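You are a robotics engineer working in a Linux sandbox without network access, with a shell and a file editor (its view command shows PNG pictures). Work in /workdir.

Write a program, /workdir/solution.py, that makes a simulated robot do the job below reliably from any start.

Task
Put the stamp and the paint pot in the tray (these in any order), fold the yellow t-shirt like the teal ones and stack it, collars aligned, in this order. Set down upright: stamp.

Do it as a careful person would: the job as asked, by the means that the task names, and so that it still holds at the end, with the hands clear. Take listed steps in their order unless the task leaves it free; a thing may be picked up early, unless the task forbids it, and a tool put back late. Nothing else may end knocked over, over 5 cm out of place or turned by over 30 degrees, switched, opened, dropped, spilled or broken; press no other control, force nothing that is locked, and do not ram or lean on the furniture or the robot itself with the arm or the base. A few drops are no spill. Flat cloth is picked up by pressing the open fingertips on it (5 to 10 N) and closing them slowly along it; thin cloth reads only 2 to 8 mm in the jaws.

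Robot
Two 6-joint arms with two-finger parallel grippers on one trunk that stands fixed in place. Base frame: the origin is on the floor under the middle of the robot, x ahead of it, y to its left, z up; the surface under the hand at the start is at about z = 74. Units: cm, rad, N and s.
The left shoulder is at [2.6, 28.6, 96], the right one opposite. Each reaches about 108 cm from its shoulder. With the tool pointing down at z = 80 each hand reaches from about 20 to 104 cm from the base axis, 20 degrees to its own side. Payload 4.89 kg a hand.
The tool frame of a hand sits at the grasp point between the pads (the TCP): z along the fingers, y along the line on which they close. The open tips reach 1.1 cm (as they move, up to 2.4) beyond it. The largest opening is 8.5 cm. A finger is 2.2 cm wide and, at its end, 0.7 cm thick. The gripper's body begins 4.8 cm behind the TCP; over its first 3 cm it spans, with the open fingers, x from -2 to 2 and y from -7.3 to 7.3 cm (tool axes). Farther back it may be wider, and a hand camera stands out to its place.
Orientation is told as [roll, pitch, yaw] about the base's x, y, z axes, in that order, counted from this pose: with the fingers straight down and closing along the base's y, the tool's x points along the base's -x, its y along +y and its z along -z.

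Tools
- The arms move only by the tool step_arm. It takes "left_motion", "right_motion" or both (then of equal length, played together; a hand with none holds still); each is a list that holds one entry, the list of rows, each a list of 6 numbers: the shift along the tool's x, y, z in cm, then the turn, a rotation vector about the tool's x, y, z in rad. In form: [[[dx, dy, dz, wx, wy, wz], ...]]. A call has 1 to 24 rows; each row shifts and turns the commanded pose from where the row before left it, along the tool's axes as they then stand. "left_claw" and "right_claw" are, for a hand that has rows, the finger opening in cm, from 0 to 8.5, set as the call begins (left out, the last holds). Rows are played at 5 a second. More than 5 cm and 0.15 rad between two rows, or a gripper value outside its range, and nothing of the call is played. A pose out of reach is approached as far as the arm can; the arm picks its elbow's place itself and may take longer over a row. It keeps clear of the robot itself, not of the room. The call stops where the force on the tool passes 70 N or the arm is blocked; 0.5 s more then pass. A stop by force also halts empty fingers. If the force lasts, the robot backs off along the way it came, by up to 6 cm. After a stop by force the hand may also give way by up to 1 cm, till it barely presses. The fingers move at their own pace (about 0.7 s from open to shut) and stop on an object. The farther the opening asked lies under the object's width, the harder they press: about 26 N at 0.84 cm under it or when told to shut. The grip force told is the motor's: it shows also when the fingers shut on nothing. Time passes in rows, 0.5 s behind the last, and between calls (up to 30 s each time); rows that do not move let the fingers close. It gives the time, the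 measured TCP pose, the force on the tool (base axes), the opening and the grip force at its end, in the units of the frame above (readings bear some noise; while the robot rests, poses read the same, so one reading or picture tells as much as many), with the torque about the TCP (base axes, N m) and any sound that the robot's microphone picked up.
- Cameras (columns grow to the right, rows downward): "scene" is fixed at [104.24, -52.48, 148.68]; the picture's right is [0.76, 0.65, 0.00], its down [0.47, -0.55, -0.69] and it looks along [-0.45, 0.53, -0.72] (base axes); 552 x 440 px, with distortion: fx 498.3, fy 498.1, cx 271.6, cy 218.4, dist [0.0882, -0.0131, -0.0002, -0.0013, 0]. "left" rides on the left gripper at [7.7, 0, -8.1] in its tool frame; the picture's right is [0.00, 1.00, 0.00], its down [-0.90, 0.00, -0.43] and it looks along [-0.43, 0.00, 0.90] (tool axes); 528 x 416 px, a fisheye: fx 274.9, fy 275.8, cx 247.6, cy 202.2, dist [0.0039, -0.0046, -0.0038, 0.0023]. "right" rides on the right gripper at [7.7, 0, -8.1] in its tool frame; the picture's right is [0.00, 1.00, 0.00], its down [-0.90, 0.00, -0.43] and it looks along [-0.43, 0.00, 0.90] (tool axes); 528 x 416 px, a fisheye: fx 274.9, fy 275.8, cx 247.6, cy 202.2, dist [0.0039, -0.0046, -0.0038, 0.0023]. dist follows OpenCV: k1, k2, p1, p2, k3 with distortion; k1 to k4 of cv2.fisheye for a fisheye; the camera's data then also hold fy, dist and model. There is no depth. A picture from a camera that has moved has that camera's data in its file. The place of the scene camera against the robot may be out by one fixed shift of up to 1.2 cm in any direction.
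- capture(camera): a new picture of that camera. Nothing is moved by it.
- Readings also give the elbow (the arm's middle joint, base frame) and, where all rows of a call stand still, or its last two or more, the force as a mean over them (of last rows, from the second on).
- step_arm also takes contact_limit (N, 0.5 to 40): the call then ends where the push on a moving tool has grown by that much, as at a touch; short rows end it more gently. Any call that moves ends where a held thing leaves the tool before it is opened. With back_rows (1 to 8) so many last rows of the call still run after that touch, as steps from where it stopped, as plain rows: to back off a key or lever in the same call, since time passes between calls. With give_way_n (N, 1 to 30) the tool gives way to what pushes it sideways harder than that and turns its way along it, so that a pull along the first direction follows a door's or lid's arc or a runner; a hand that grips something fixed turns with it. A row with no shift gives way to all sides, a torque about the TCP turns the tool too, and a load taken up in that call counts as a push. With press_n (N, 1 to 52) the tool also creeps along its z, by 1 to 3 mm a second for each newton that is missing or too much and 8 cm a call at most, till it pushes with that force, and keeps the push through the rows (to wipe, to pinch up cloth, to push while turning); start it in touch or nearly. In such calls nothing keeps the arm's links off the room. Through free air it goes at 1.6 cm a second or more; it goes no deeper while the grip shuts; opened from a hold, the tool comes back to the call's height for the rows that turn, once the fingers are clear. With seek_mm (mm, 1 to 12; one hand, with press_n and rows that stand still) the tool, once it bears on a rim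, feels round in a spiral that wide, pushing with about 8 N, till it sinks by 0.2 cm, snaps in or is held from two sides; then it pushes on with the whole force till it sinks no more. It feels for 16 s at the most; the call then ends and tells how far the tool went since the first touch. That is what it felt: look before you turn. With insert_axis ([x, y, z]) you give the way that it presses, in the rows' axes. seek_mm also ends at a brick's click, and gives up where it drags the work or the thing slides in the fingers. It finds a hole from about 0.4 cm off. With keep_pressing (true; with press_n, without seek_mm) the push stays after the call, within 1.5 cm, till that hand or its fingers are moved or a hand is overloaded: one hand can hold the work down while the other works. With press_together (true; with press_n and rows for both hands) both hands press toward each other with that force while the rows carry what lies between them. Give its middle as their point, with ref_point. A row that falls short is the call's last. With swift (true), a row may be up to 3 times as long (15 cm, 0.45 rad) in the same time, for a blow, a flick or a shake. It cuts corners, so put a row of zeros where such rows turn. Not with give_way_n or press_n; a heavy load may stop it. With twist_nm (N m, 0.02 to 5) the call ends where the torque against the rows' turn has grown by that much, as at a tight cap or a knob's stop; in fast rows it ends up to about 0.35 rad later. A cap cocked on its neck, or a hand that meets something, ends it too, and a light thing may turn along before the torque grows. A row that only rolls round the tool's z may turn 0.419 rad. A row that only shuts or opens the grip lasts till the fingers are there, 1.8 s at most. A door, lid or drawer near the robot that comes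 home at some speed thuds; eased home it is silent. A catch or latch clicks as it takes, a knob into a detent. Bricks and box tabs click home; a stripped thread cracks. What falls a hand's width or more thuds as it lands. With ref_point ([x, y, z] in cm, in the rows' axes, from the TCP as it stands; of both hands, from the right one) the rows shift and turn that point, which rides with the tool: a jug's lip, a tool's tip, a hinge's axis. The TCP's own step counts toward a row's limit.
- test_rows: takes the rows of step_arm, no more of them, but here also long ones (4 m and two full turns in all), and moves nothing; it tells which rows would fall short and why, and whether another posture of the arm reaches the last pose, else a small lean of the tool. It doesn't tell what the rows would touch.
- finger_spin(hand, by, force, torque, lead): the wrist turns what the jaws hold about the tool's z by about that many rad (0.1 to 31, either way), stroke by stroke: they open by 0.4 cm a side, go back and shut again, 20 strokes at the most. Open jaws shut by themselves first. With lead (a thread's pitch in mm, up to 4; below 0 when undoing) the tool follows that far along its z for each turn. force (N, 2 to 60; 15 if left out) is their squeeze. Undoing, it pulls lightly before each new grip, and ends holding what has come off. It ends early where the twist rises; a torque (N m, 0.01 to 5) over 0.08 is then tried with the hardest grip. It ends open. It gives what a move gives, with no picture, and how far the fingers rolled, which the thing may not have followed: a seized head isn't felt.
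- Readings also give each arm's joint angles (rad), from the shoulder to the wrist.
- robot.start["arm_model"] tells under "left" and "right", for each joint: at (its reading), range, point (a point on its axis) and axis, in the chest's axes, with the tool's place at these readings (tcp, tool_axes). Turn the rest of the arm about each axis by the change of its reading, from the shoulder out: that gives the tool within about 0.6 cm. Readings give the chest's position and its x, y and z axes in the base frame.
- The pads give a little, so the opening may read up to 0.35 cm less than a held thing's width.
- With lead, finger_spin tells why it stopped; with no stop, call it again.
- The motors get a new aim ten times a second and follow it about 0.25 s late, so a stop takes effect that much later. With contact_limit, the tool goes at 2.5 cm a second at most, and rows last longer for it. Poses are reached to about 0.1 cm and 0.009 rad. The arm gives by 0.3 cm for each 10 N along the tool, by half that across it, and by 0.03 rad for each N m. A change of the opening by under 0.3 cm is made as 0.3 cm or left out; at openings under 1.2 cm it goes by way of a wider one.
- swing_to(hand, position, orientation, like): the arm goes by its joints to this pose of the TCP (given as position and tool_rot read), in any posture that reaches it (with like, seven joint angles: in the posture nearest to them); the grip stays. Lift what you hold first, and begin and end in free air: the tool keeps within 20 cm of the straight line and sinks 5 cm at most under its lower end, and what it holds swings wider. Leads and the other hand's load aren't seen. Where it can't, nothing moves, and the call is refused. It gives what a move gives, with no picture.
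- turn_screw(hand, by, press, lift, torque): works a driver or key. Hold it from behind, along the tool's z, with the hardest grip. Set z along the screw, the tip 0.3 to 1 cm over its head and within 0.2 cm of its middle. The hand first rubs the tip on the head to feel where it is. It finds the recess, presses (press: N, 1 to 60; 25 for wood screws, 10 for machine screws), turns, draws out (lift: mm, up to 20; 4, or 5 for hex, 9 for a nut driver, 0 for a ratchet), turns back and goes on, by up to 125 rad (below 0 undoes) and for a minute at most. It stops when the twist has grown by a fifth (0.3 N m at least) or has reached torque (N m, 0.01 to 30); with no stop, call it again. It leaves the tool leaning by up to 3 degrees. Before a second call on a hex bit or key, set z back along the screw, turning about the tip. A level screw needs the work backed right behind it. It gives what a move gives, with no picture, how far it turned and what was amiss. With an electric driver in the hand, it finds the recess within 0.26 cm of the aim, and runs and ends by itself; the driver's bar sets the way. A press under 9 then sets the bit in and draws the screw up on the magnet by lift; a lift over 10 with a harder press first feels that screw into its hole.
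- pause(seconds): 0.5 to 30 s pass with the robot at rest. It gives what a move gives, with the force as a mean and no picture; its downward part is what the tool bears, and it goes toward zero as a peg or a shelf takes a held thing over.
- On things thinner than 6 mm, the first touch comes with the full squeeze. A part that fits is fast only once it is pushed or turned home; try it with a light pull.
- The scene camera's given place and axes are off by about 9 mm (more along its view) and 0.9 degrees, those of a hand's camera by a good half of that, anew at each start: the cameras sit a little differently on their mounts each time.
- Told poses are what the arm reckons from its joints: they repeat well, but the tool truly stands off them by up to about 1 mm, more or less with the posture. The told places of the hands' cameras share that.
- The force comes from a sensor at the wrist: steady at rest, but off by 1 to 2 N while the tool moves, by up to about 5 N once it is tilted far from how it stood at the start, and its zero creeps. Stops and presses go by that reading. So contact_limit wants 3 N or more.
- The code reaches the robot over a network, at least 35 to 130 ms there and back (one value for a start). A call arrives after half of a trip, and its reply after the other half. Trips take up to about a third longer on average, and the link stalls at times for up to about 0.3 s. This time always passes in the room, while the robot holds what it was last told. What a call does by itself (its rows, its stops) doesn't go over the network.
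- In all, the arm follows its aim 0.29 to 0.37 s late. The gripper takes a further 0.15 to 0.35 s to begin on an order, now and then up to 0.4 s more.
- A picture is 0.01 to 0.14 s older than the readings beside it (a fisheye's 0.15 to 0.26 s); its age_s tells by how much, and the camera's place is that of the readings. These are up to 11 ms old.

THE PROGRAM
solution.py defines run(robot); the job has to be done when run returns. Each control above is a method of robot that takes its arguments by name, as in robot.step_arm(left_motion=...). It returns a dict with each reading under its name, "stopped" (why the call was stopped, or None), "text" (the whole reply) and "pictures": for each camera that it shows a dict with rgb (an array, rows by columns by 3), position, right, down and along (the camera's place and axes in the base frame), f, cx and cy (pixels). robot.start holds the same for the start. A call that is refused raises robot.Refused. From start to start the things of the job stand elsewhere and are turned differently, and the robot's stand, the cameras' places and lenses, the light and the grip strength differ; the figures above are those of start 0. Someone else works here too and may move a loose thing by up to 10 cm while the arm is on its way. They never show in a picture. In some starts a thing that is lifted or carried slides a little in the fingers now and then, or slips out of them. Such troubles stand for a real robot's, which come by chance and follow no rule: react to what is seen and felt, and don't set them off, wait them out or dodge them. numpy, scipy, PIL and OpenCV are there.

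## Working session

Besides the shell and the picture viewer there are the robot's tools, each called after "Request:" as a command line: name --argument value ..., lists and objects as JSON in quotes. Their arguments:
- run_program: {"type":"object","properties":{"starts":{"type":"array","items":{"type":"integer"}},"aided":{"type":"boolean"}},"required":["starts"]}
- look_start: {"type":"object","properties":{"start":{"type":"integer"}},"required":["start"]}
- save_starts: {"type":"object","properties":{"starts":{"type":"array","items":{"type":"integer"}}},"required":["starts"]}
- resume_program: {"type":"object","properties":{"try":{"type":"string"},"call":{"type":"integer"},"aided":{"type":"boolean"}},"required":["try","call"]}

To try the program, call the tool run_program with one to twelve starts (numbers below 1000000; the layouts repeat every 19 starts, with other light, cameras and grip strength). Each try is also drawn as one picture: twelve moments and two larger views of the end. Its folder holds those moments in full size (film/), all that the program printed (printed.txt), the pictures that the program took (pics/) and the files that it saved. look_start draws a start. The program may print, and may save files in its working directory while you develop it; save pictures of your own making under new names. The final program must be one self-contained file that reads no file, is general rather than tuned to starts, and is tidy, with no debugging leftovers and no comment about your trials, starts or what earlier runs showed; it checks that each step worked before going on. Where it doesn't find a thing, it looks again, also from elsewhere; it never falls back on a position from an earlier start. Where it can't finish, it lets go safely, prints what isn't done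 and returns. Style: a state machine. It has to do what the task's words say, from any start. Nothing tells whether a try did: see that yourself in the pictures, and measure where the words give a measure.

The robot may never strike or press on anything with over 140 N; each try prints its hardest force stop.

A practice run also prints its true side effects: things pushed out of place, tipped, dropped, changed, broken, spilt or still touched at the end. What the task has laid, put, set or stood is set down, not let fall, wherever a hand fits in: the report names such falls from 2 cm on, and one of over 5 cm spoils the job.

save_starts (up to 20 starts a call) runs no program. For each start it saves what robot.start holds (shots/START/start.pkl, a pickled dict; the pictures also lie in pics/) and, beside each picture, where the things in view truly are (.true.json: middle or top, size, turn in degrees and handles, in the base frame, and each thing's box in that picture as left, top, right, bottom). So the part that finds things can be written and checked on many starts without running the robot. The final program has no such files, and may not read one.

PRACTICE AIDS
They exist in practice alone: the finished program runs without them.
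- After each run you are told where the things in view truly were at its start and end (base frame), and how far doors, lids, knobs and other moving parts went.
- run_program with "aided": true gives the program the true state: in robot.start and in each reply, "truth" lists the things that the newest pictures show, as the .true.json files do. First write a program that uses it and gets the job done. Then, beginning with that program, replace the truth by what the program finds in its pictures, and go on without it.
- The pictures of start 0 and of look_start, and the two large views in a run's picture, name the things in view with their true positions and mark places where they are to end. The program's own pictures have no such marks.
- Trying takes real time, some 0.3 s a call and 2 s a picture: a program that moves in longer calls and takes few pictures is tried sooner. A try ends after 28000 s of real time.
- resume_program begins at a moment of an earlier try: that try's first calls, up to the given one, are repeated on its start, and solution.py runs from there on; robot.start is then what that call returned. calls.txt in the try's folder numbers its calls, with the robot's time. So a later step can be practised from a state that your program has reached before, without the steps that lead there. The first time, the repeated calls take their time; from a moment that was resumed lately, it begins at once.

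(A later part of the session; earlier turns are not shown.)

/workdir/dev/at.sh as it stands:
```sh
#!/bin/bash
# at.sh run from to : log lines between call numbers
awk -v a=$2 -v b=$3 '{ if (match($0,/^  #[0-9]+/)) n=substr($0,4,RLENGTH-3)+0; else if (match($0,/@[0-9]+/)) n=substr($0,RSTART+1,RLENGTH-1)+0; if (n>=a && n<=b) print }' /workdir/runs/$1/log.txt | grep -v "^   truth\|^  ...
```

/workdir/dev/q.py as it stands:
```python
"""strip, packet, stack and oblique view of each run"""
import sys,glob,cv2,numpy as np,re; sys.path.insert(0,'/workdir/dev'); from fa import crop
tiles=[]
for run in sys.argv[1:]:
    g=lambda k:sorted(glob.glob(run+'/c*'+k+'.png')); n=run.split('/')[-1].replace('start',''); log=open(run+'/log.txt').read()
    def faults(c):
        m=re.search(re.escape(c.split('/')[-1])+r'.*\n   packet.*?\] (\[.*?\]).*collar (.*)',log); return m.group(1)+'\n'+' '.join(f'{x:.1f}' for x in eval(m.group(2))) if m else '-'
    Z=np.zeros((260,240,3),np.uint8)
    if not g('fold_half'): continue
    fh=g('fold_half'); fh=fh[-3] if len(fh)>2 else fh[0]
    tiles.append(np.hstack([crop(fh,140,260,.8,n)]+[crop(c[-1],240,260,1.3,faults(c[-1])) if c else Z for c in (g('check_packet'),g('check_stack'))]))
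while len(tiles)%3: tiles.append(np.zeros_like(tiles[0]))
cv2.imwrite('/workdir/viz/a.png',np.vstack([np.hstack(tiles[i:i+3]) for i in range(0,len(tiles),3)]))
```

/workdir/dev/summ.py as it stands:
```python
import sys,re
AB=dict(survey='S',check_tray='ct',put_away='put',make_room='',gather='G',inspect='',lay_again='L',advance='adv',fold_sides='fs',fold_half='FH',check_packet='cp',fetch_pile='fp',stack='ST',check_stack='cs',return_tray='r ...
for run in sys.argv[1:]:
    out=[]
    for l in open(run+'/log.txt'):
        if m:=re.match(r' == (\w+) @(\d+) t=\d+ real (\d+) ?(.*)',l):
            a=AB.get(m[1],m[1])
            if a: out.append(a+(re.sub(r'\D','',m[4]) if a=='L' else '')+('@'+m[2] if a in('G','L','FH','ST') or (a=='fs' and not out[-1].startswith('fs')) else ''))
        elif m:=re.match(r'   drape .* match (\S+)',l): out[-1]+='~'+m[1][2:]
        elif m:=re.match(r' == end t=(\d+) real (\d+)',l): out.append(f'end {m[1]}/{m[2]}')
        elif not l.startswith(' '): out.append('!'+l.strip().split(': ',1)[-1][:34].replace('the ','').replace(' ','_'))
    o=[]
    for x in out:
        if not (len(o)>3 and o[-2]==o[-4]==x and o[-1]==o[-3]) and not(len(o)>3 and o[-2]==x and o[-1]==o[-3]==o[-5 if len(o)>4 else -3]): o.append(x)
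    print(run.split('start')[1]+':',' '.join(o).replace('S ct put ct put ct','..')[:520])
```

```bash
cd /workdir; python3 dev/summ.py runs/047_*; python3 dev/q.py runs/047_*
```

```text
76: S ct put ct ct G@43 L31@69 L01@79 L32@89 fs@99 fs fs fs fs !sides_of_shirt_do_not_stay G@190 !yellow_t-shirt_is_not_folded_a end 499/2716
77: S ct put ct ct G@43 L01@69 L32@79 fs@89 fs fs fs fs FH@140 cp G@153 !yellow_t-shirt_is_not_folded_a end 341/1888
78: S ct put ct ct G@43 L01@69 L32@79 fs@89 fs FH@105 cp fp fp ST@126 cs rt !tray_is_not_back_in_its_place; end 328/1832
80: S ct put ct ct G@43 L01@69 L32@79 fs@89 fs fs fs fs FH@127 cp fp ST@142 cs rt !pile_is_not_back_in_its_place end 365/1994
81: S ct put ct ct G@43 !no_tip_of_shirt_trails_far_eno G@61 L03@90 L01@108 L32@118 L01@128 L32@138 fs@148 fs fs FH@178 cp !yellow_t-shirt_is_not_folded_a end 444/2794
82: S ct put ct ct G@43 L01@69 L32@79 fs@89 fs fs fs fs FH@154 cp fp ST@169 cs rt !pile_is_not_back_in_its_place end 404/2387
86: S ct put !stamp_is_not_between_finge ct put ct put !a_move_was_stopped:_stopped_in_row ct put ct G@56 L01@82 L32@92 fs@102 fs fs fs fs FH@148 cp fp fp ST@169 cs ST@189 cs shift_shirt !yellow_t-shirt_is_not_folded_a end 441/2515
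87: S ct put ct ct G@43 L21@69 L31@79 L01@89 L32@99 L01@109 L32@119 fs@129 fs fs fs fs FH@167 cp G@180 !yellow_t-shirt_is_not_folded_a end 416/2450
88: S ct put ct ct G@43 L21@69 L01@79 L32@89 fs@99 fs fs fs fs FH@159 cp fp fp ST@180 cs rt !tray_is_not_back_in_its_place; end 436/2410
90: S ct put ct ct G@35 L12@61 L13@71 L12@81 L30@91 L20@101 L21@111 L31@121 L01@131 L32@141 fs@151 fs fs fs !yellow_t-shirt_is_not_folded_a end 445/2742
92: S ct put ct ct G@43 L12@69 L20@79 L21@89 L01@99 L32@109 fs@119 fs fs fs fs FH@177 cp fp fp ST@198 cs rt !tray_is_not_back_in_its_place; end 482/2655
93: S ct put ct ct G@35 L01@61 L32@71 fs@81 fs fs fs FH@112 cp G@125 !yellow_t-shirt_is_not_folded_a end 291/1712
```

View /workdir/viz/a.png

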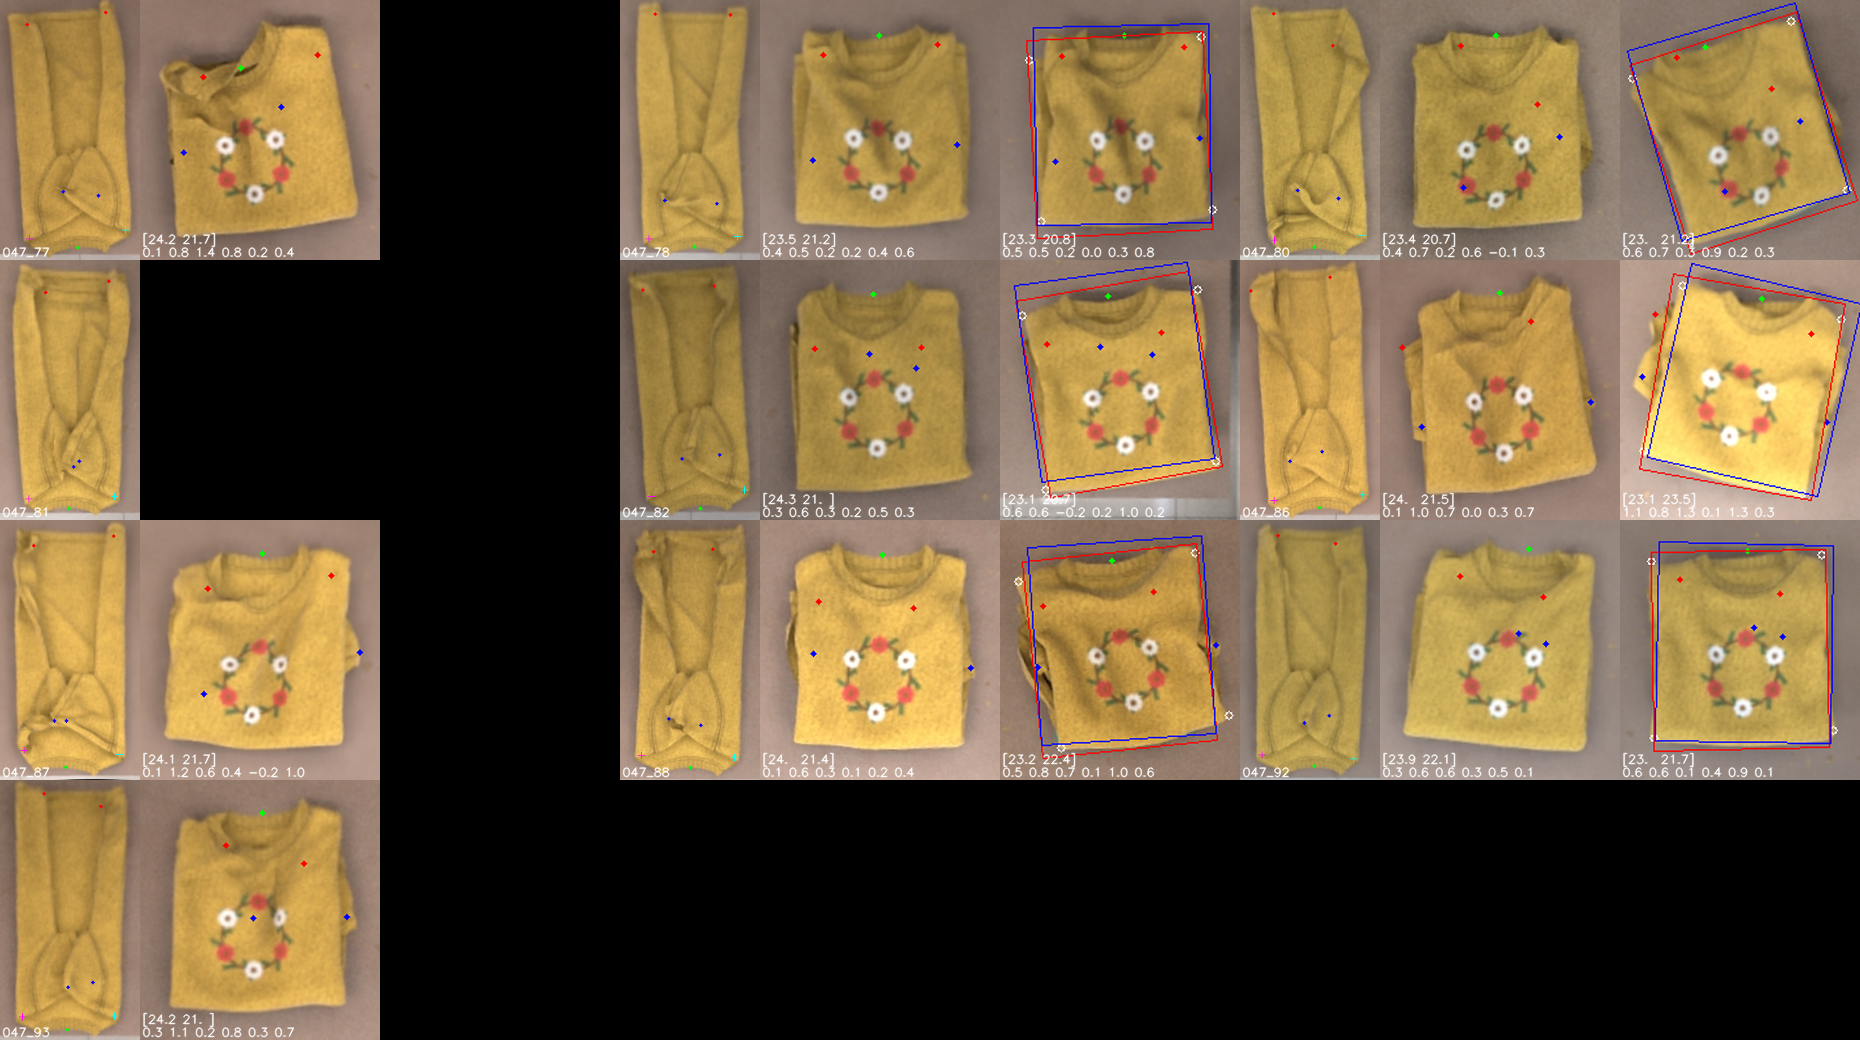

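```bash
cd /workdir && dev/at.sh 047_start77 142 151 F | cut -c1-170 | grep -v drift; dev/at.sh 047_start86 171 204 | cut -c1-170 | grep -v "g8.5"; grep -B12 -A3 "move was stopped" runs/047_start86/log.txt | cut -c1-250; python3 dev/fa.py s start76:99 start90:151 start82:89 start92:119 start88:99 start77:89
```

```text
 #143 l [61.3 28.3 76.9] F[0.3 -0.7 1.5] g3.93 r [63.1 9.1 76.7] F[0.3 0.2 2.9] g3.84 
 #144 l [61.3 28.3 76.7] F[0. -0.8 4.9] g3.93 r [63.1 9.1 76.6] F[0.6 0.7 6.2] g3.87 press_n 
 #145 l [61.4 28.3 76.9] F[1.1 -1.7 6.3] g0.27 r [63.1 9.1 76.8] F[0.6 1.6 6.6] g0.48 press_n 
 #146 l [63. 28.9 93.1] F[0.2 -1.8 -0.1] g0.24 r [64.6 8.7 93.] F[-0.7 1.4 0.1] g0.45 
 #149 l [82.9 30.8 78.1] F[-0.2 -1.4 3.] g0.24 r [84.6 10.7 78.] F[-0.8 1.2 3.8] g0.45 
 #150 l [82.9 30.8 77.9] F[1.1 -0.8 1.2] g2.97 r [84.6 10.7 77.8] F[-0.1 0.6 0.9] g3.03 
 #151 l [85.8 31. 82.5] F[0.7 -1.3 -0.7] g2.97 r [87.1 10.6 82.4] F[0.4 0.8 0.4] g3.03 
 == check_packet @151 t=333 real 1870 
 #172 l [84.6 18.1 77.7] g5.04 r [87.4 -2.6 77.6] g5.04 
 #173 l [84.6 17.8 76.8] g5.04 r [87.4 -2.4 76.9] g5.04 press_n 
 #174 l [84.8 16.9 77.] g2.32 r [87.2 -1.4 77.] g2.24 press_n 
 #175 l [84.8 16.9 77.] g2.32 r [87.2 -1.4 76.9] g2.24 press_n 
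 #176 l [84.8 16.8 77.1] g0.36 r [87.3 -1.4 77.2] g0.72 press_n 
 #177 l [84.8 16.9 77.3] g2.52 
 #178 l [84.4 19.3 81.2] g2.52 
 #179 l [84.5 17.2 77.2] g5.8 
 #180 l [84.5 17.1 76.7] g5.92 press_n 
 #181 l [84.8 16.1 77.] g2.2 press_n 
 #182 l [84.8 16.1 77.] g2.2 press_n 
 #183 l [84.8 16. 77.2] g0.84 press_n 
 #184 l [69.2 -20.5 98.6] g0.68 r [65.7 -38.2 99.3] g0.6 
 #185 l [87.8 -24. 81.2] g0.68 r [84.2 -42. 81.6] g0.6 
 #186 l [87.8 -24. 81.4] g2.52 r [84.2 -42. 81.5] g2.52 
 #187 l [88.3 -21.1 84.7] g2.48 r [83.6 -44.9 85.4] g2.52 
 == check_stack @187 t=400 real 2247 
 packet [83.5 -32.2] [23.7 22.9] -3 size/stray/fill/centre/collar [0.74, 0.86, 1.0, 0.03, 0.69, 0.99]
 misses [[-1.8, 2.2], [1.4, 1.1], [2.1, -2.3], [-1.1, -1.1]]
 == stack @189 t=404 real 2256 
 packet [83.5 -32.4] [23.8 22.9] -3 size/stray/fill/centre/collar [0.72, 1.0, 0.95, 0.12, 0.66, 0.9]
 #192 l [87.7 -21.5 80.6] g5.0 r [86.5 -43.5 81.5] g5.04 
 #193 l [87.8 -21.6 80.5] g5.04 r [86.8 -43.4 80.9] g5.04 press_n 
 #194 l [87.8 -22.6 81.] g2.2 r [87. -42.5 81.1] g2.08 press_n 
 #195 l [87.8 -22.6 81.] g2.24 r [87. -42.5 81.] g2.08 press_n 
 #196 l [87.7 -22.8 81.2] g0.76 r [87.1 -42.3 81.2] g0.76 press_n 
 #197 l [89.5 -22.7 82.7] g0.72 r [86. -43. 82.9] g0.64 
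 #198 l [88.2 -22.4 81.1] g0.72 r [84.7 -42.8 81.2] g0.68 
 #199 l [88.3 -22.4 81.2] g2.52 r [84.7 -42.8 81.2] g2.44 
 #200 l [88.8 -19.6 84.9] g2.52 r [84.1 -45.8 85.2] g2.44 
 == check_stack @200 t=432 real 2507 
 packet [83.7 -31.6] [23.1 23.5] -13 size/stray/fill/centre/collar [1.05, 0.84, 1.32, 0.07, 1.28, 0.29]
 == shift_shirt @202 t=437 real 2512 
 #204 l [55.7 40.5 106.5] g2.52 
Not done: the yellow t-shirt is not folded and stacked neatly; the pile is not back in its place
 == end t=441 real 2515
  #29 [49 +3.9 r7] l [85.8 42.3 82.2] F[-0.4 -0.5 -1.1] g2.96 
  #30 [51 +2.4 r4] l [85.8 42.3 78.8] F[-0.1 -0.4  0.7] g2.96 contact_limit stopped in row 2 (left hand): the force on the tool changed by as much as was asked; the c
  #31 [53 +1.4 r2] l [85.8 42.3 78.8] F[-0.1 -0.2  0. ] g5.2 
 == check_tray @31 t=53 real 84 
  #32 [54 +1.3 r1] l [85.8 42.3 89. ] F[-0.4 -0.3 -0.9] g5.16 
  #33 [57 +2.7 r3] l [ 76.2  32.2 119.3] F[-0.4 -0.4 -0.6] g8.52 r [ 56.  -33.9 106. ] F[0.2 0.4 0.3] g8.52 
 == put_away @34 t=57 real 90 
  #35 [60 +3.6 r4] l [73.  13.3 87.8] F[ 0.   0.2 -0.4] g8.52 r [ 56.  -33.9 106. ] F[0.1 0.3 0.2] g8.52 
  #37 [62 +1.7 r2] l [73.1 13.7 83.8] F[-0.2 -0.4 -0.4] g7.04 
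  #38 [65 +3.2 r4] l [73.2 13.6 77.8] F[ 0.2 -0.2 -0.4] g7.04 contact_limit 
  #39 [67 +2.1 r3] l [73.2 13.6 77.8] F[ 0.2  0.  -0.4] g4.12 
  #40 [70 +3.0 r5] l [74.9 28.2 81.9] F[-0.2  0.  -0.4] g0.0 stopped in row 11 (left hand): the held thing left the tool; the commanded pose is now the
put_away: a move was stopped: stopped in row 11 (left hand): the held thing left the tool; the commanded pose is now the measured one
  #41 [71 +0.9 r1] r [ 56.  -33.9 106. ] F[0.6 0.4 0.1] g8.52 
  #42 [73 +1.5 r2] l [74.9 28.2 82. ] F[-0.1  0.  -1.1] g3.0 
  #43 [75 +2.4 r3] l [ 56.   34.  105.9] F[ 0.3  0.1 -0.8] g3.0 
```

View /workdir/viz/a.png

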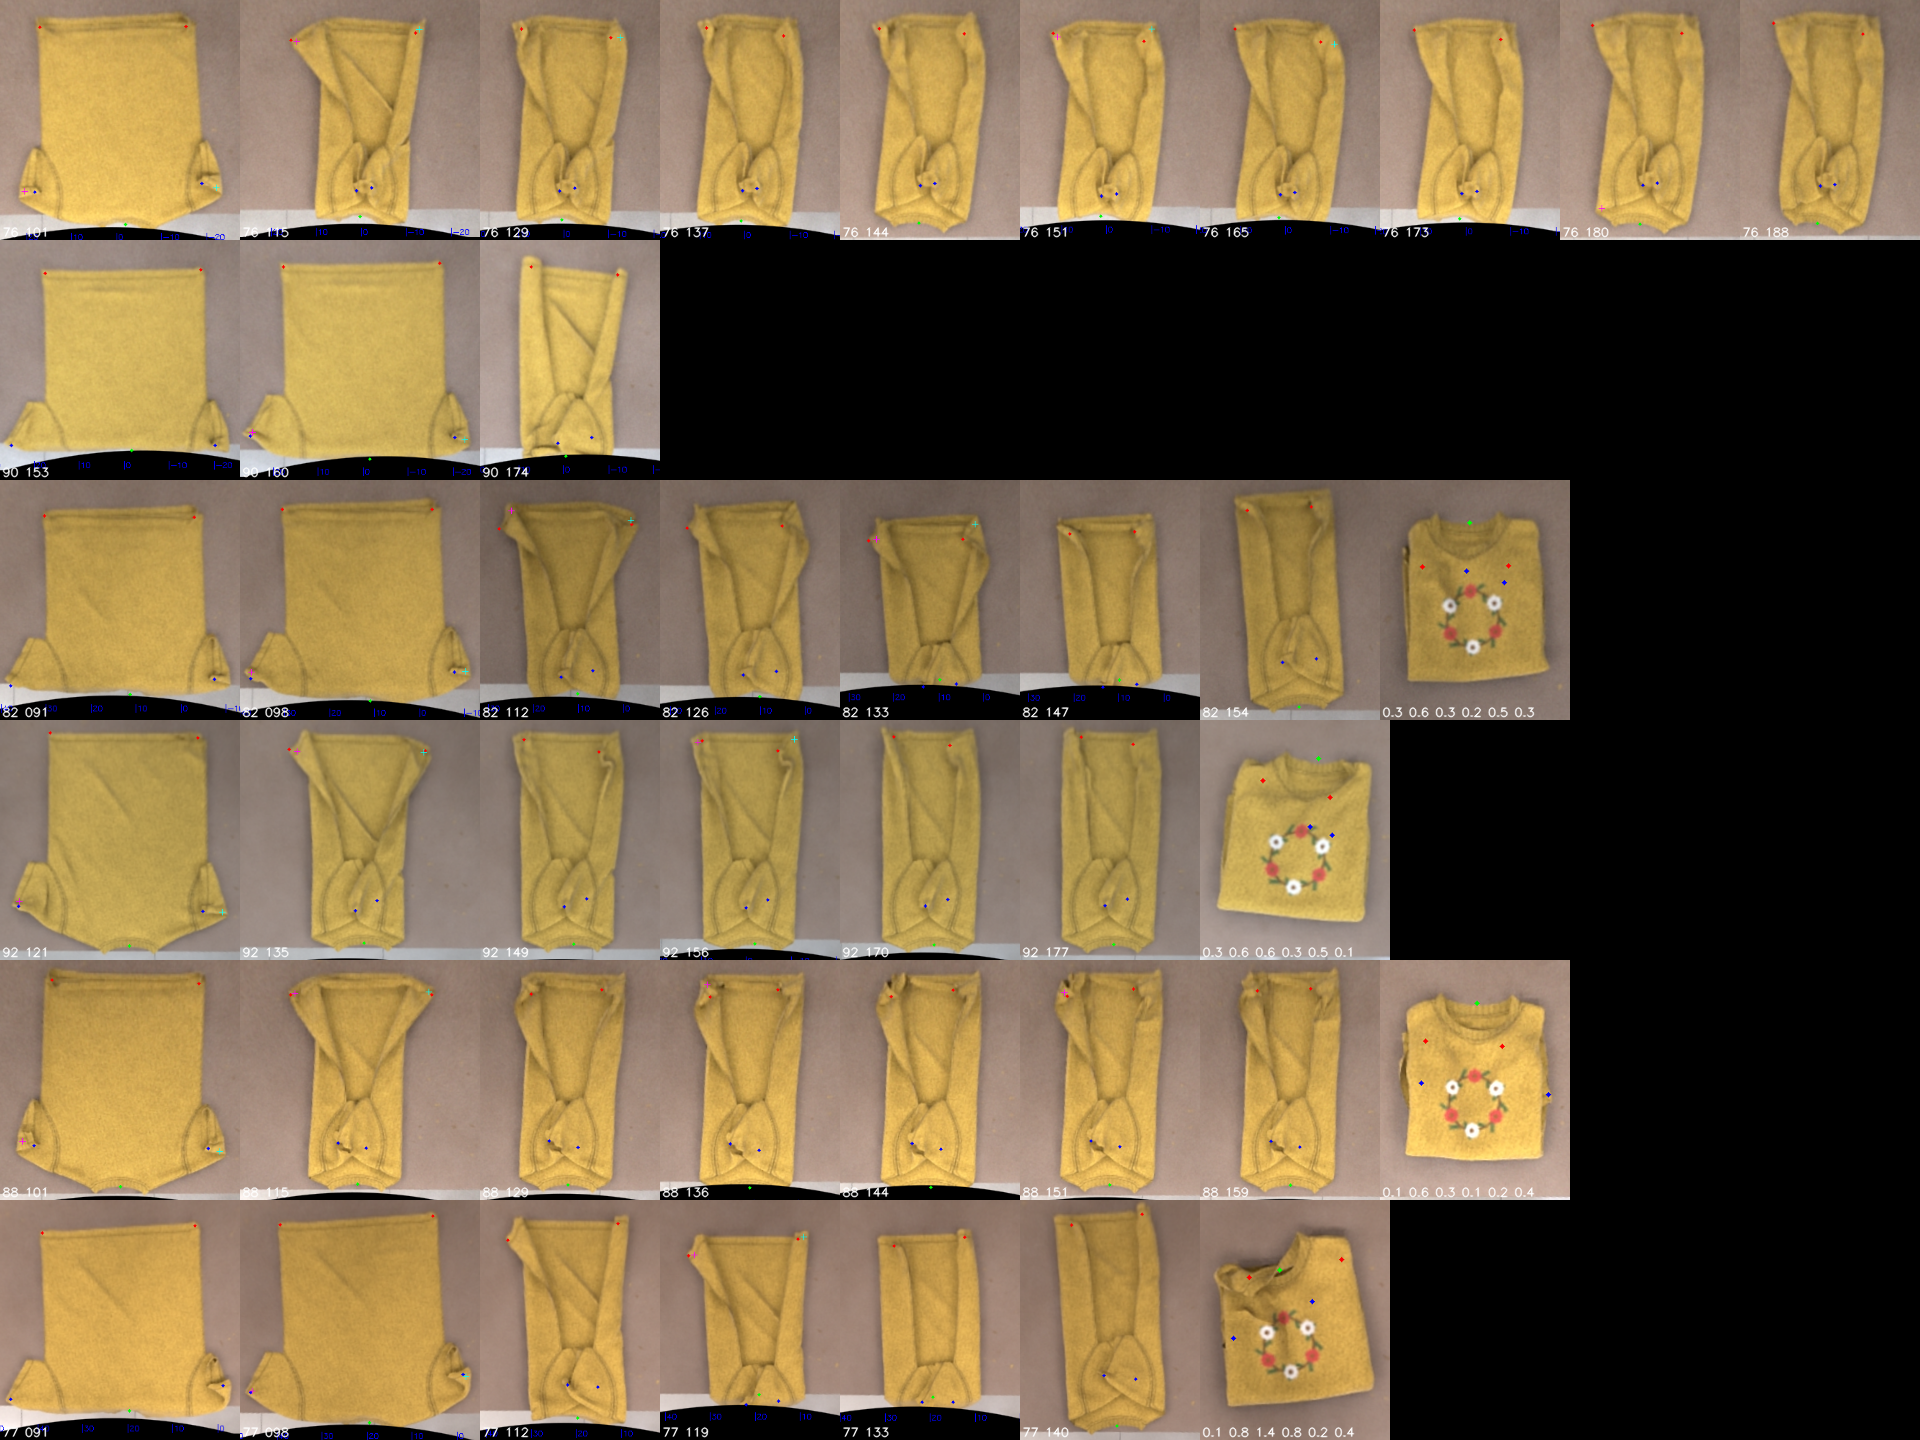

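```bash
cd /workdir && wc -l src/* && cat src/6_job.py | sed -n 1,420p
```

```text
  135 src/1_head.py
  139 src/2_view.py
  139 src/3_things.py
  200 src/4_shirt.py
  192 src/5_arms.py
  786 src/6_job.py
   93 src/9_dev.py
 1684 total
# ---------------------------------------------------------------- the job

CLOTH_LEVEL = TABLE + 0.5
PILE_TOP = TABLE + 4.2
PINCH_HEIGHT = 2.9  # the TCP above the surface when the open fingertips near it
ROOM = 30.0  # to spread the shirt, pile and tray should be this far from its middle line
SHOULDER_INSET = 1.1  # how far within its creases the folded strip is taken
HOLD = 16.7  # how far from its fold the folded shirt is carried
# The way of the fingertips (forward, up) that lifts the folded shirt, and the one that unrolls it on the pile.
LIFT = ((-3, 10), (-8, 17), (-12, 24))
UNROLL = ((-19.7, 24), (-17.7, 20), (-11.7, 15), (-5.7, 11), (0.6, 8), (-0.2, 6.5), (-0.7, 6.2))
Errand = namedtuple("Errand", "item sighting slot obstacles")


class Job:
    """The state machine. Each state is a method that does one step, checks it and names the next state."""

    # state: (how often it may be entered, where to go on after a setback in it, and where once it is given up)
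    STATES = {
        "survey": (3, "survey", "done"),
        "check_tray": (16, "check_tray", "done"),
        "put_away": (16, "check_tray", "done"),
        "make_room": (32, "shift_shirt", "return_tray"),
        "shift_shirt": (10, "make_room", "return_tray"),
        "gather": (12, "make_room", "return_tray"),
        "inspect": (48, "make_room", "return_tray"),
        "lay_again": (36, "make_room", "return_tray"),
        "fold_sides": (60, "make_room", "return_tray"),
        "fold_half": (8, "check_packet", "return_tray"),
        "check_packet": (24, "make_room", "return_tray"),
        "fetch_pile": (12, "fetch_pile", "return_tray"),
        "stack": (10, "check_packet", "return_tray"),
        "check_stack": (12, "check_packet", "return_tray"),
        "return_tray": (10, "return_tray", "return_pile"),
        "return_pile": (14, "return_pile", "check_tray"),
    }

    def __init__(self, robot):
        self.robot, self.arms = robot, Arms(robot)
        self.visits = Counter()
        self.mounts = {hand: np.zeros(6) for hand in HANDS}
        self.table_colours = dict.fromkeys(HANDS)
        self.table = self.tray = self.pile = self.edge = None
        self.middle = 0.0  # the y about which the hands work
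        self.tray_home = self.pile_home = None  # where these stood, while they are pushed aside
        self.errand = None
        self.tips = self.grips = self.laid_from = None  # of the last lay, or the next
        self.body = self.packet = None  # the frame of the flat shirt, and the box of the folded one
        self.side_folds = 0
        self.stowed, self.stacked, self.shirt_left = [], False, False

    def run(self, state="survey"):
        while state != "done":
            limit, fallback, last_resort = self.STATES[state]
            self.visits[state] += 1
            if self.visits[state] > limit:
                print(f"Giving up '{state}' after {limit} attempts.")
                state = last_resort
                continue
            try:
                state = self.enter(state)
            except (Setback, self.robot.Refused) as trouble:
                print(f"{state}: {trouble}")
                self.let_go()
                state = fallback
        self.let_go()
        undone = [f"the {item.name} is not in the tray" for item in (STAMP, POT) if item.name not in self.stowed]
        undone += ["the yellow t-shirt is not folded and stacked neatly"] * (not self.stacked)
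        undone += ["the tray is not back in its place"] * (self.tray_home is not None)
        undone += ["the pile is not back in its place"] * (self.pile_home is not None)
        print("Not done: " + "; ".join(undone) if undone else "Done.")

    def enter(self, state):
        return getattr(self, state)()

    def let_go(self):
        """Set down whatever the hands hold, open them and take them up and apart."""
        highest_first = sorted(HANDS, key=lambda hand: -self.arms.aim[hand].point[2])
        for step in (self.lower_cloth, *(partial(self.set_down, hand) for hand in highest_first)):
            try:
                step()
            except (Setback, self.robot.Refused) as trouble:
                print(f"letting go: {trouble}")

    def lower_cloth(self):
        """Raise hanging cloth clear of the table's edge, and lower it into the lane."""
        arms = self.arms
        hands = [hand for hand in HANDS if arms.pinches(hand) and arms.aim[hand].point[2] > PILE_TOP + 4]
        if not hands:
            return
        ways = {}
        for hand in hands:
            x, y, _ = arms.aim[hand].point
            end = self.middle + 12 * SIDE[hand] * (len(hands) - 1)
            points = (min(x, self.edge + 12), y, TABLE + 58), (self.edge + 13, end, TABLE + 56), (self.edge + 26, end, CLEAR)
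            ways[hand] = [free_pose(hand, point) for point in points]
        for hand in set(HANDS) - set(hands):
            arms.move({hand: arms.overhead(hand, self.parking(hand, arms.aim[OTHER[hand]].point[1]))}, 5.0)
        arms.move(ways)

    def set_down(self, hand):
        arms = self.arms
        if arms.holds(hand):
            arms.move({hand: [at(arms.aim[hand].point, TABLE + PINCH_HEIGHT)]}, contact_limit=5)
        if arms.opening[hand] == 0:
            arms.stay([hand], min(OPEN, arms.gap(hand) + 3))
        arms.move({hand: arms.overhead(hand, self.parking(hand, arms.aim[OTHER[hand]].point[1]))})

    # ------------------------------------------------------------ looking

    def view(self, hand):
        view = View(self.arms.picture(hand), self.mounts[hand], self.table_colours[hand])
        self.table_colours[hand] = view.table_colour
        return view

    def parking(self, hand, y):
        """A pose that leaves the other hand room to work at this y and in the middle."""
        aside = np.clip(34 + max(SIDE[hand] * y, SIDE[hand] * self.middle), 20, 66)
        return free_pose(hand, (56, SIDE[hand] * aside, TABLE + 32))

    def travel(self, ways, opening=None, **options):
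        """Take empty hands overhead to their poses; a hand that is not named gets out of the way."""
        ways = {hand: self.arms.overhead(hand, *way) for hand, way in ways.items()}
        opening = None if opening is None else dict.fromkeys(ways, opening)
        for hand, way in list(ways.items()):
            other = OTHER[hand]
            if other not in ways and not self.arms.holds(other):
                ways[other] = self.arms.overhead(other, self.parking(other, way[-1].point[1]))[:2]
        return self.arms.move(ways, opening, **options)

    def look(self, hand, centre, radius=14.0, height=42.0):
        pose = lookout(hand, np.asarray(centre, float), radius, height)
        if self.arms.opening[hand] < OPEN and self.arms.aim[hand].point[2] < TABLE + 7:
            self.arms.move({hand: self.arms.overhead(hand, pose)[:1]})
        self.travel({hand: [pose]}, OPEN, rest=2)
        self.arms.aim[hand] = self.arms.pose(hand)
        return self.view(hand)

    def views_of(self, centre, radius=14.0, height=42.0):
        """Views of a place: from overhead first, then wider ones from both sides."""
        centre = np.asarray(centre, float)
        near = "left" if centre[1] > 0 else "right"
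        yield self.look(near, centre, radius, height)
        yield self.look(near, centre + (0, 14 * SIDE[near]), 26, 54)
        if not self.arms.holds(OTHER[near]):
            yield self.look(OTHER[near], centre + (0, -14 * SIDE[near]), 26, 54)

    def seek(self, name, finder, views):
        for view in views:
            found = finder(view)
            if found is not None:
                return found
        raise Setback(f"the {name} is not seen")

    def see_tray(self):
        self.tray = self.seek("tray", lambda view: find_tray(view, self.table), self.views_of(self.tray.origin, 18, 46))
        return self.tray

    def see_pile(self, first=False):
        seen = self.seek("pile", lambda view: find_pile(view, self.table, TABLE + 3.3, None if first else self.pile.angle),
                         self.views_of(self.pile.origin, 19, 46))
        self.pile = Box(seen.origin, seen.angle, FOLDED)
        return self.pile

    def see_cloth(self, centre, radius=26.0, height=54.0, z=CLOTH_LEVEL):
        """The whole shirt; where a picture cuts it off, the next is taken over what that one shows."""
        centre = np.asarray(centre, float)
        hand = "left" if centre[1] > 0 else "right"
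        for attempt in range(4):
            cloth = Cloth(self.look(hand, centre, radius, height), self.table, z)
            if cloth.area > 150 and cloth.whole:
                return cloth
            if cloth.area > 50:
                centre = (cloth.points.min(0) + cloth.points.max(0)) / 2
            radius, height = max(radius, 26) + 2, 54
            hand = OTHER[hand] if attempt else hand
        raise Setback("the yellow t-shirt is not seen whole")

    def survey(self):
        """Look over the table from three stands; find its outline, the camera mounts, tray and pile."""
        views = {hand: [] for hand in HANDS}
        aside = 5 * self.visits["survey"] - 5
        for x, y, z, heading in ((80, 24, 116, 1.3), (66, 28, 124, 0.0), (80, 26, 116, -1.3)):
            self.travel({hand: [free_pose(hand, (x, SIDE[hand] * (y + aside), z), SIDE[hand] * heading, 0.05)]
                         for hand in HANDS}, OPEN, rest=2)
            for hand in HANDS:
                views[hand].append(self.view(hand))
        self.table, self.mounts = calibrate(views)
        self.edge = self.table.corners()[2:, 0].mean()
        views = views["left"] + views["right"]
        self.tray = self.seek("tray", lambda view: find_tray(view, self.table), views)
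        grid = table_grid(self.table, 1.0)
        teal = largest(np.any([view.plan("teal", grid, TABLE + 3) for view in views], axis=0))
        if teal.sum() < 200:
            raise Setback("the pile is not seen")
        self.pile = Box.around(grid.xy[teal])
        self.see_pile(first=True)
        return "check_tray"

    # ------------------------------------------------------------ stamp and paint pot

    def check_tray(self):
        """See where stamp and pot are, and choose the next to be put away."""
        loose, stowed, tray = {}, {}, None
        for view in self.views_of(self.tray.origin + (4, -10), 24, 52):
            tray = tray or find_tray(view, self.table)
            for item in {STAMP, POT} - {*loose, *stowed} if tray else ():
                sighting = find_item(view, item, self.table, tray)
                if sighting and sighting.lying is None and tray.outside(sighting.place) < -2.0:
                    stowed[item] = sighting.place
                elif sighting:
                    loose[item] = sighting
                elif item is POT and (place := find_stowed_pot(view, tray)) is not None:
                    stowed[item] = place
            if len(loose) + len(stowed) == 2:
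                break
        else:
            raise Setback("the tray, the stamp or the paint pot is not seen")
        self.tray, self.stowed = tray, [item.name for item in stowed]
        if not loose:
            return "done" if self.shirt_left else "make_room"
        item = min(loose, key=lambda item: length(loose[item].place - tray.origin))
        other = POT if item is STAMP else STAMP
        other = stowed[other] if other in stowed else loose[other].place
        slots = tray.world([(sign * (tray.size[0] / 2 - 5.2), 0) for sign in (1, -1)])
        grid = table_grid(self.table, 0.7)
        tall = view.plan("yellow", grid, TABLE + 2.5) | view.plan("teal", grid, TABLE + 3)
        obstacles = np.vstack([grid.xy[tall], other + 2.6 * direction(np.arange(0, 6.2, 0.4)).T])
        self.errand = Errand(item, loose[item], max(slots, key=lambda slot: length(slot - other)), obstacles)
        return "put_away"

    def free_spot(self):
        """A clear place near the table's edge, where both hands can work."""
        spots = np.array([(self.edge + x, y) for x in (9, 13) for y in range(-20, 37, 2)], float)
        room = np.minimum(length(spots[:, None] - self.errand.obstacles).min(1), self.tray.outside(spots))
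        return spots[np.argmax(np.minimum(room, 11) - 0.03 * length(spots - self.errand.sighting.place))]

    def plan_upright(self, goal, floor):
        """A hand and its poses to take a standing item to a goal, with the fingers clear of other things."""
        item, sighting, _, obstacles = self.errand
        start, end = at(sighting.place, TABLE + item.grip_height), at(goal, floor + item.grip_height)
        plans = []
        for hand, heading, lean in product(HANDS, np.arange(-1.5, 1.6, 0.25), np.arange(0, 0.56, 0.05)):
            pick = Pose(start, tool_axes(heading, lean))
            drop = Pose(end, tool_axes(np.clip(outward(hand, goal) if lean else 0.0, heading - 1, heading + 1), lean))
            if all(reaches(hand, pose.point + lift * UP, pose.axes) for pose in (pick, drop) for lift in (0, 5)):
                fingers = sighting.place + np.outer((1, -1), pick.axes[:2, 1]) * (item.grip_width / 2 + 2)
                room = length(obstacles[:, None] - fingers).min()
                plans.append((3 * lean + 0.3 * abs(heading) + max(0, 3.5 - room) + (hand == "right"), hand, pick, drop))
        return min(plans, key=lambda plan: plan[0])[1:] if plans else None

    def plan_fallen(self):
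        """A hand and its poses to stand a fallen item up, or first to lay it crosswise in a clear place."""
        item, (place, lying, _), _, obstacles = self.errand
        spot = self.free_spot()
        hands = sorted(HANDS, key=lambda hand: length(place - shoulder(hand)[:2]))
        if abs(np.sin(lying)) > 0.6 and min(length(obstacles - place).min(), self.tray.outside(place)) > 5.5:
            slanted, righted = tool_axes(lying, -0.77), tool_axes(0.0, 0.68)
            pick = Pose(at(place, TABLE + 2.2) - 0.9 * slanted[:, 2], slanted)
            drop = Pose(at(spot, TABLE + item.grip_height) - 0.9 * righted[:, 2], righted)
            for hand in hands:
                if reaches(hand, pick.point, pick.axes):
                    return hand, pick, drop
        for hand, lean in product(hands, np.arange(0, 0.56, 0.05)):
            heading = easy_heading(hand, lying)
            pick = Pose(at(place, TABLE + 2.9), tool_axes(heading, lean))
            if reaches(hand, pick.point, pick.axes):
                return hand, pick, Pose(at(spot, TABLE + 2.9), tool_axes(np.copysign(np.pi / 2, heading), lean))
        return None

    def carry_way(self, start, goal):
        """A place to carry an item through, and how high: low wherever there is a way round things."""
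        def room(points):
            return length(points[:, None] - self.errand.obstacles).min()

        needed = min(self.errand.item.radius + 2.0, room(np.array([start, goal])) - 0.4)
        across = direction(bearing(goal - start) + np.pi / 2)
        for detour, share in product((0, 4, -4, 8, -8), (0.5, 0.15)):
            via = start + share * (goal - start) + detour * across
            if room(np.vstack([np.linspace(start, via, 12), np.linspace(via, goal, 12)])) > needed:
                return via, 3.8
        return (start + goal) / 2, 9.5

    def put_away(self):
        """Take the chosen item to its slot, or a step toward it, and set it down by touch."""
        item, sighting, slot, _ = self.errand
        arms, stands = self.arms, sighting.lying is None
        if stands:
            plan = self.plan_upright(slot, TRAY_FLOOR) or self.plan_upright(self.free_spot(), TABLE)
        else:
            plan = self.plan_fallen()
        if plan is None:
            raise Setback(f"the {item.name} is out of reach")
        hand, pick, drop = plan
        self.travel({hand: [Pose(pick.point - 10 * pick.axes[:, 2], pick.axes)]}, OPEN, rest=2)
        closer = find_item(self.view(hand), item, self.table, self.tray)
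        if closer is None and stands:
            raise Setback(f"the {item.name} is no longer where it was")
        closer = closer or sighting
        if (closer.lying is None) != stands or length(closer.place - sighting.place) > 2.5:
            self.errand = self.errand._replace(sighting=closer)
            return "put_away"
        grip = pick.point + at(closer.place - sighting.place, 0)
        arms.move({hand: [grip - 6 * pick.axes[:, 2]]}, item.grip_width + 2.6)
        arms.move({hand: [grip]}, contact_limit=6)
        early = arms.aim[hand].point - grip
        if length(early) > (1.0 if stands else 2.0):
            raise Setback(f"the fingers met something on their way to the {item.name}")
        arms.stay([hand], 0)
        if abs(arms.gap(hand) - item.grip_width + 0.15) > (0.6 if stands else 1.4):
            raise Setback(f"the {item.name} is not between the fingers")
        via, lift = self.carry_way(grip[:2], drop.point[:2])
        way = [at(place, grip[2] + early[2] + lift) for place in (grip, via, drop.point)]
        arms.move({hand: [*way[:2], Pose(way[2], drop.axes), drop.point + 3.4 * UP]}, step=2)
        if not arms.holds(hand):
            raise Setback(f"the {item.name} slipped out")
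        arms.move({hand: [drop.point - (1.4 if stands else 0.4) * UP]}, contact_limit=4)
        if stands and arms.aim[hand].point[2] > drop.point[2] + early[2] + 1.3:
            arms.move({hand: [way[2], way[1], Pose(way[0], pick.axes)]}, step=2)
            raise Setback(f"the {item.name} touched down too high")
        arms.stay([hand], item.grip_width + (2.2 if stands else 3.5))
        return "check_tray"

    # ------------------------------------------------------------ room for the shirt

    def push_tray(self, shift):
        """Slide the tray along one of its axes with the sides of both fingers."""
        tray, way = self.tray, unit(shift)
        half = tray.size[np.abs(tray.axes @ way).argmax()] / 2
        start = at(tray.origin - way * (half + 1.1), TABLE + 2.7)
        pose = level_pose("left", start, easy_heading("left", bearing(way)))
        if pose is None:
            raise Setback("the tray is out of reach")
        self.travel({"left": [Pose(start - at(2 * way, -5), pose.axes)]}, 6.0)
        if self.arms.move({"left": [start - at(2 * way, 0)]}, contact_limit=5):
            raise Setback("the fingers met something beside the tray")
        self.arms.move({"left": [start + at(shift, 0), start + at(shift - 1.5 * way, 0)]}, step=1.5)

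    def push_pile(self, goal):
        """Push the pile a stretch toward a goal with the flat side of the shut fingers; off centre it turns too."""
        pile, shift = self.pile, goal.origin - self.pile.origin
        quarter = max((0, 1, -1), key=lambda quarter: direction(pile.angle + quarter * np.pi / 2) @ shift)
        face = Frame(pile.origin, pile.angle + quarter * np.pi / 2)
        depth, width = (pile.size[::-1] if quarter else pile.size) / 2
        slant = np.clip(wrap(bearing(shift) - face.angle), -0.45, 0.45)
        way = direction(face.angle + slant)
        offset = -depth * np.tan(slant) - 230 * wrap(goal.angle - pile.angle) / max(length(shift), 10)
        touch = face.world((-depth - 1.2, np.clip(offset, 2.5 - width, width - 2.5)))
        stroke = np.clip(way @ shift, 3, 14)
        stations = [touch + distance * way for distance in (-3.0, stroke + 0.3)]
        hand = max(HANDS, key=lambda hand: min(farthest(hand, y) - x for x, y in stations))
        heading = easy_heading(hand, bearing(way))
        attitudes = product(np.arange(0, 0.5, 0.1), np.arange(-0.6, 0.61, 0.04))
        for lean, tilt in sorted(attitudes, key=lambda attitude: 3 * attitude[0] + abs(attitude[1])):
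            axes = tool_axes(heading, lean + 0.15 * np.cos(heading - bearing(way)), tilt)
            height = TABLE + 0.6 + lean + 0.7 * abs(tilt)
            start, end = (fingertips_at(at(station, height), axes).point for station in stations)
            if all(reaches(hand, point + 7 * UP, axes) for point in (start, end)):
                break
        else:
            raise Setback("the pile is out of reach")
        self.travel({hand: [Pose(start + 7 * UP, axes)]}, 0.0)
        self.arms.move({hand: [start]}, contact_limit=6)
        if self.arms.aim[hand].point[2] > start[2] + 0.7:
            raise Setback("the fingers met something beside the pile")
        self.pile = Box(pile.origin + stroke * way, pile.angle, pile.size)
        self.arms.move({hand: [end, end - at(2.5 * way, -0.5)]}, step=1.5)

    def pile_in_reach(self):
        """The pile as it stands if both hands can lay the shirt on it, else as it is to be pushed for that."""
        pile = self.pile
        for way in range(50):
            x, y = pile.origin + way * direction(2.0)
            goal = Box((max(x, min(pile.origin[0], self.edge + 15)), y),
                       max(pile.angle, min(0.0, pile.angle + 0.015 * way)), pile.size)
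            if reaches("left", *side_hold("left", goal, (4.0 + 1.5 * (way > 0), 8.6), 6.0)):
                return goal
        raise Setback("the pile cannot be brought within reach")

    def make_room(self):
        """Push pile and tray apart, as far as the table allows, till there is a lane for the shirt in the middle."""
        low, high = np.sort(self.table.corners()[:, 1])[1:3]
        pile, tray = self.pile.corners()[:, 1], self.tray.corners()[:, 1]
        shift = min(pile.max() + ROOM, pile.min() - low - 2)
        if shift > 5 and pile.max() + ROOM > 12:
            pile = self.see_pile()
            self.pile_home = self.pile_home or pile
            self.push_pile(Box(pile.origin - shift * np.array([0.25, 1.0]), pile.angle, pile.size))
            self.see_pile()
            return "make_room"
        least = max(pile.max() + ROOM, self.pile_in_reach().corners()[:, 1].max() + 17)
        shift = min(max(least, 0.0) + ROOM + 2 - tray.min(), high - 3 - tray.max())
        if shift > 3:
            tray = self.see_tray()
            self.tray_home = tray.origin if self.tray_home is None else self.tray_home
            way = max([*tray.axes, *-tray.axes], key=lambda axis: axis[1])
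            self.push_tray(way / way[1] * shift)
            self.see_tray()
            return "make_room"
        most = tray.min() - ROOM
        self.middle = np.clip(0.0, least, most) if least < most else (least + most) / 2
        return "gather"

    # ------------------------------------------------------------ handling cloth

    def pinch_pose(self, hand, grip, heading, lean, opening):
        """The pose over a grip, turned or shifted inward if a finger would come down on the tray or the pile's rim."""
        changes = product(np.arange(0, 3.3, 0.8), (0, 0.5, -0.5, 1.0, -1.0, 1.5, -1.5))
        for shift, swing in sorted(changes, key=lambda change: change[0] + abs(change[1])):
            place = grip.place + shift * grip.inward
            on_pile = self.pile.outside(place) < 0
            point = at(place, (PILE_TOP if on_pile else TABLE) + PINCH_HEIGHT)
            pose = level_pose(hand, point, easy_heading(hand, heading + swing) if swing else heading, lean)
            if pose is None:
                continue
            fingers = Box(place, heading_of(pose.axes), (2.2, opening + 1.8)).corners()
            from_pile, margin = self.pile.outside(fingers), 1.3 + 4 * length(pose.axes[:2, 2])
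            if self.tray.outside(fingers).min() > 0.7 and (from_pile.max() < 0 if on_pile else from_pile.min() > margin):
                return pose
        raise Setback(f"the {hand} hand cannot get at the cloth at {grip.place.round()}")
```

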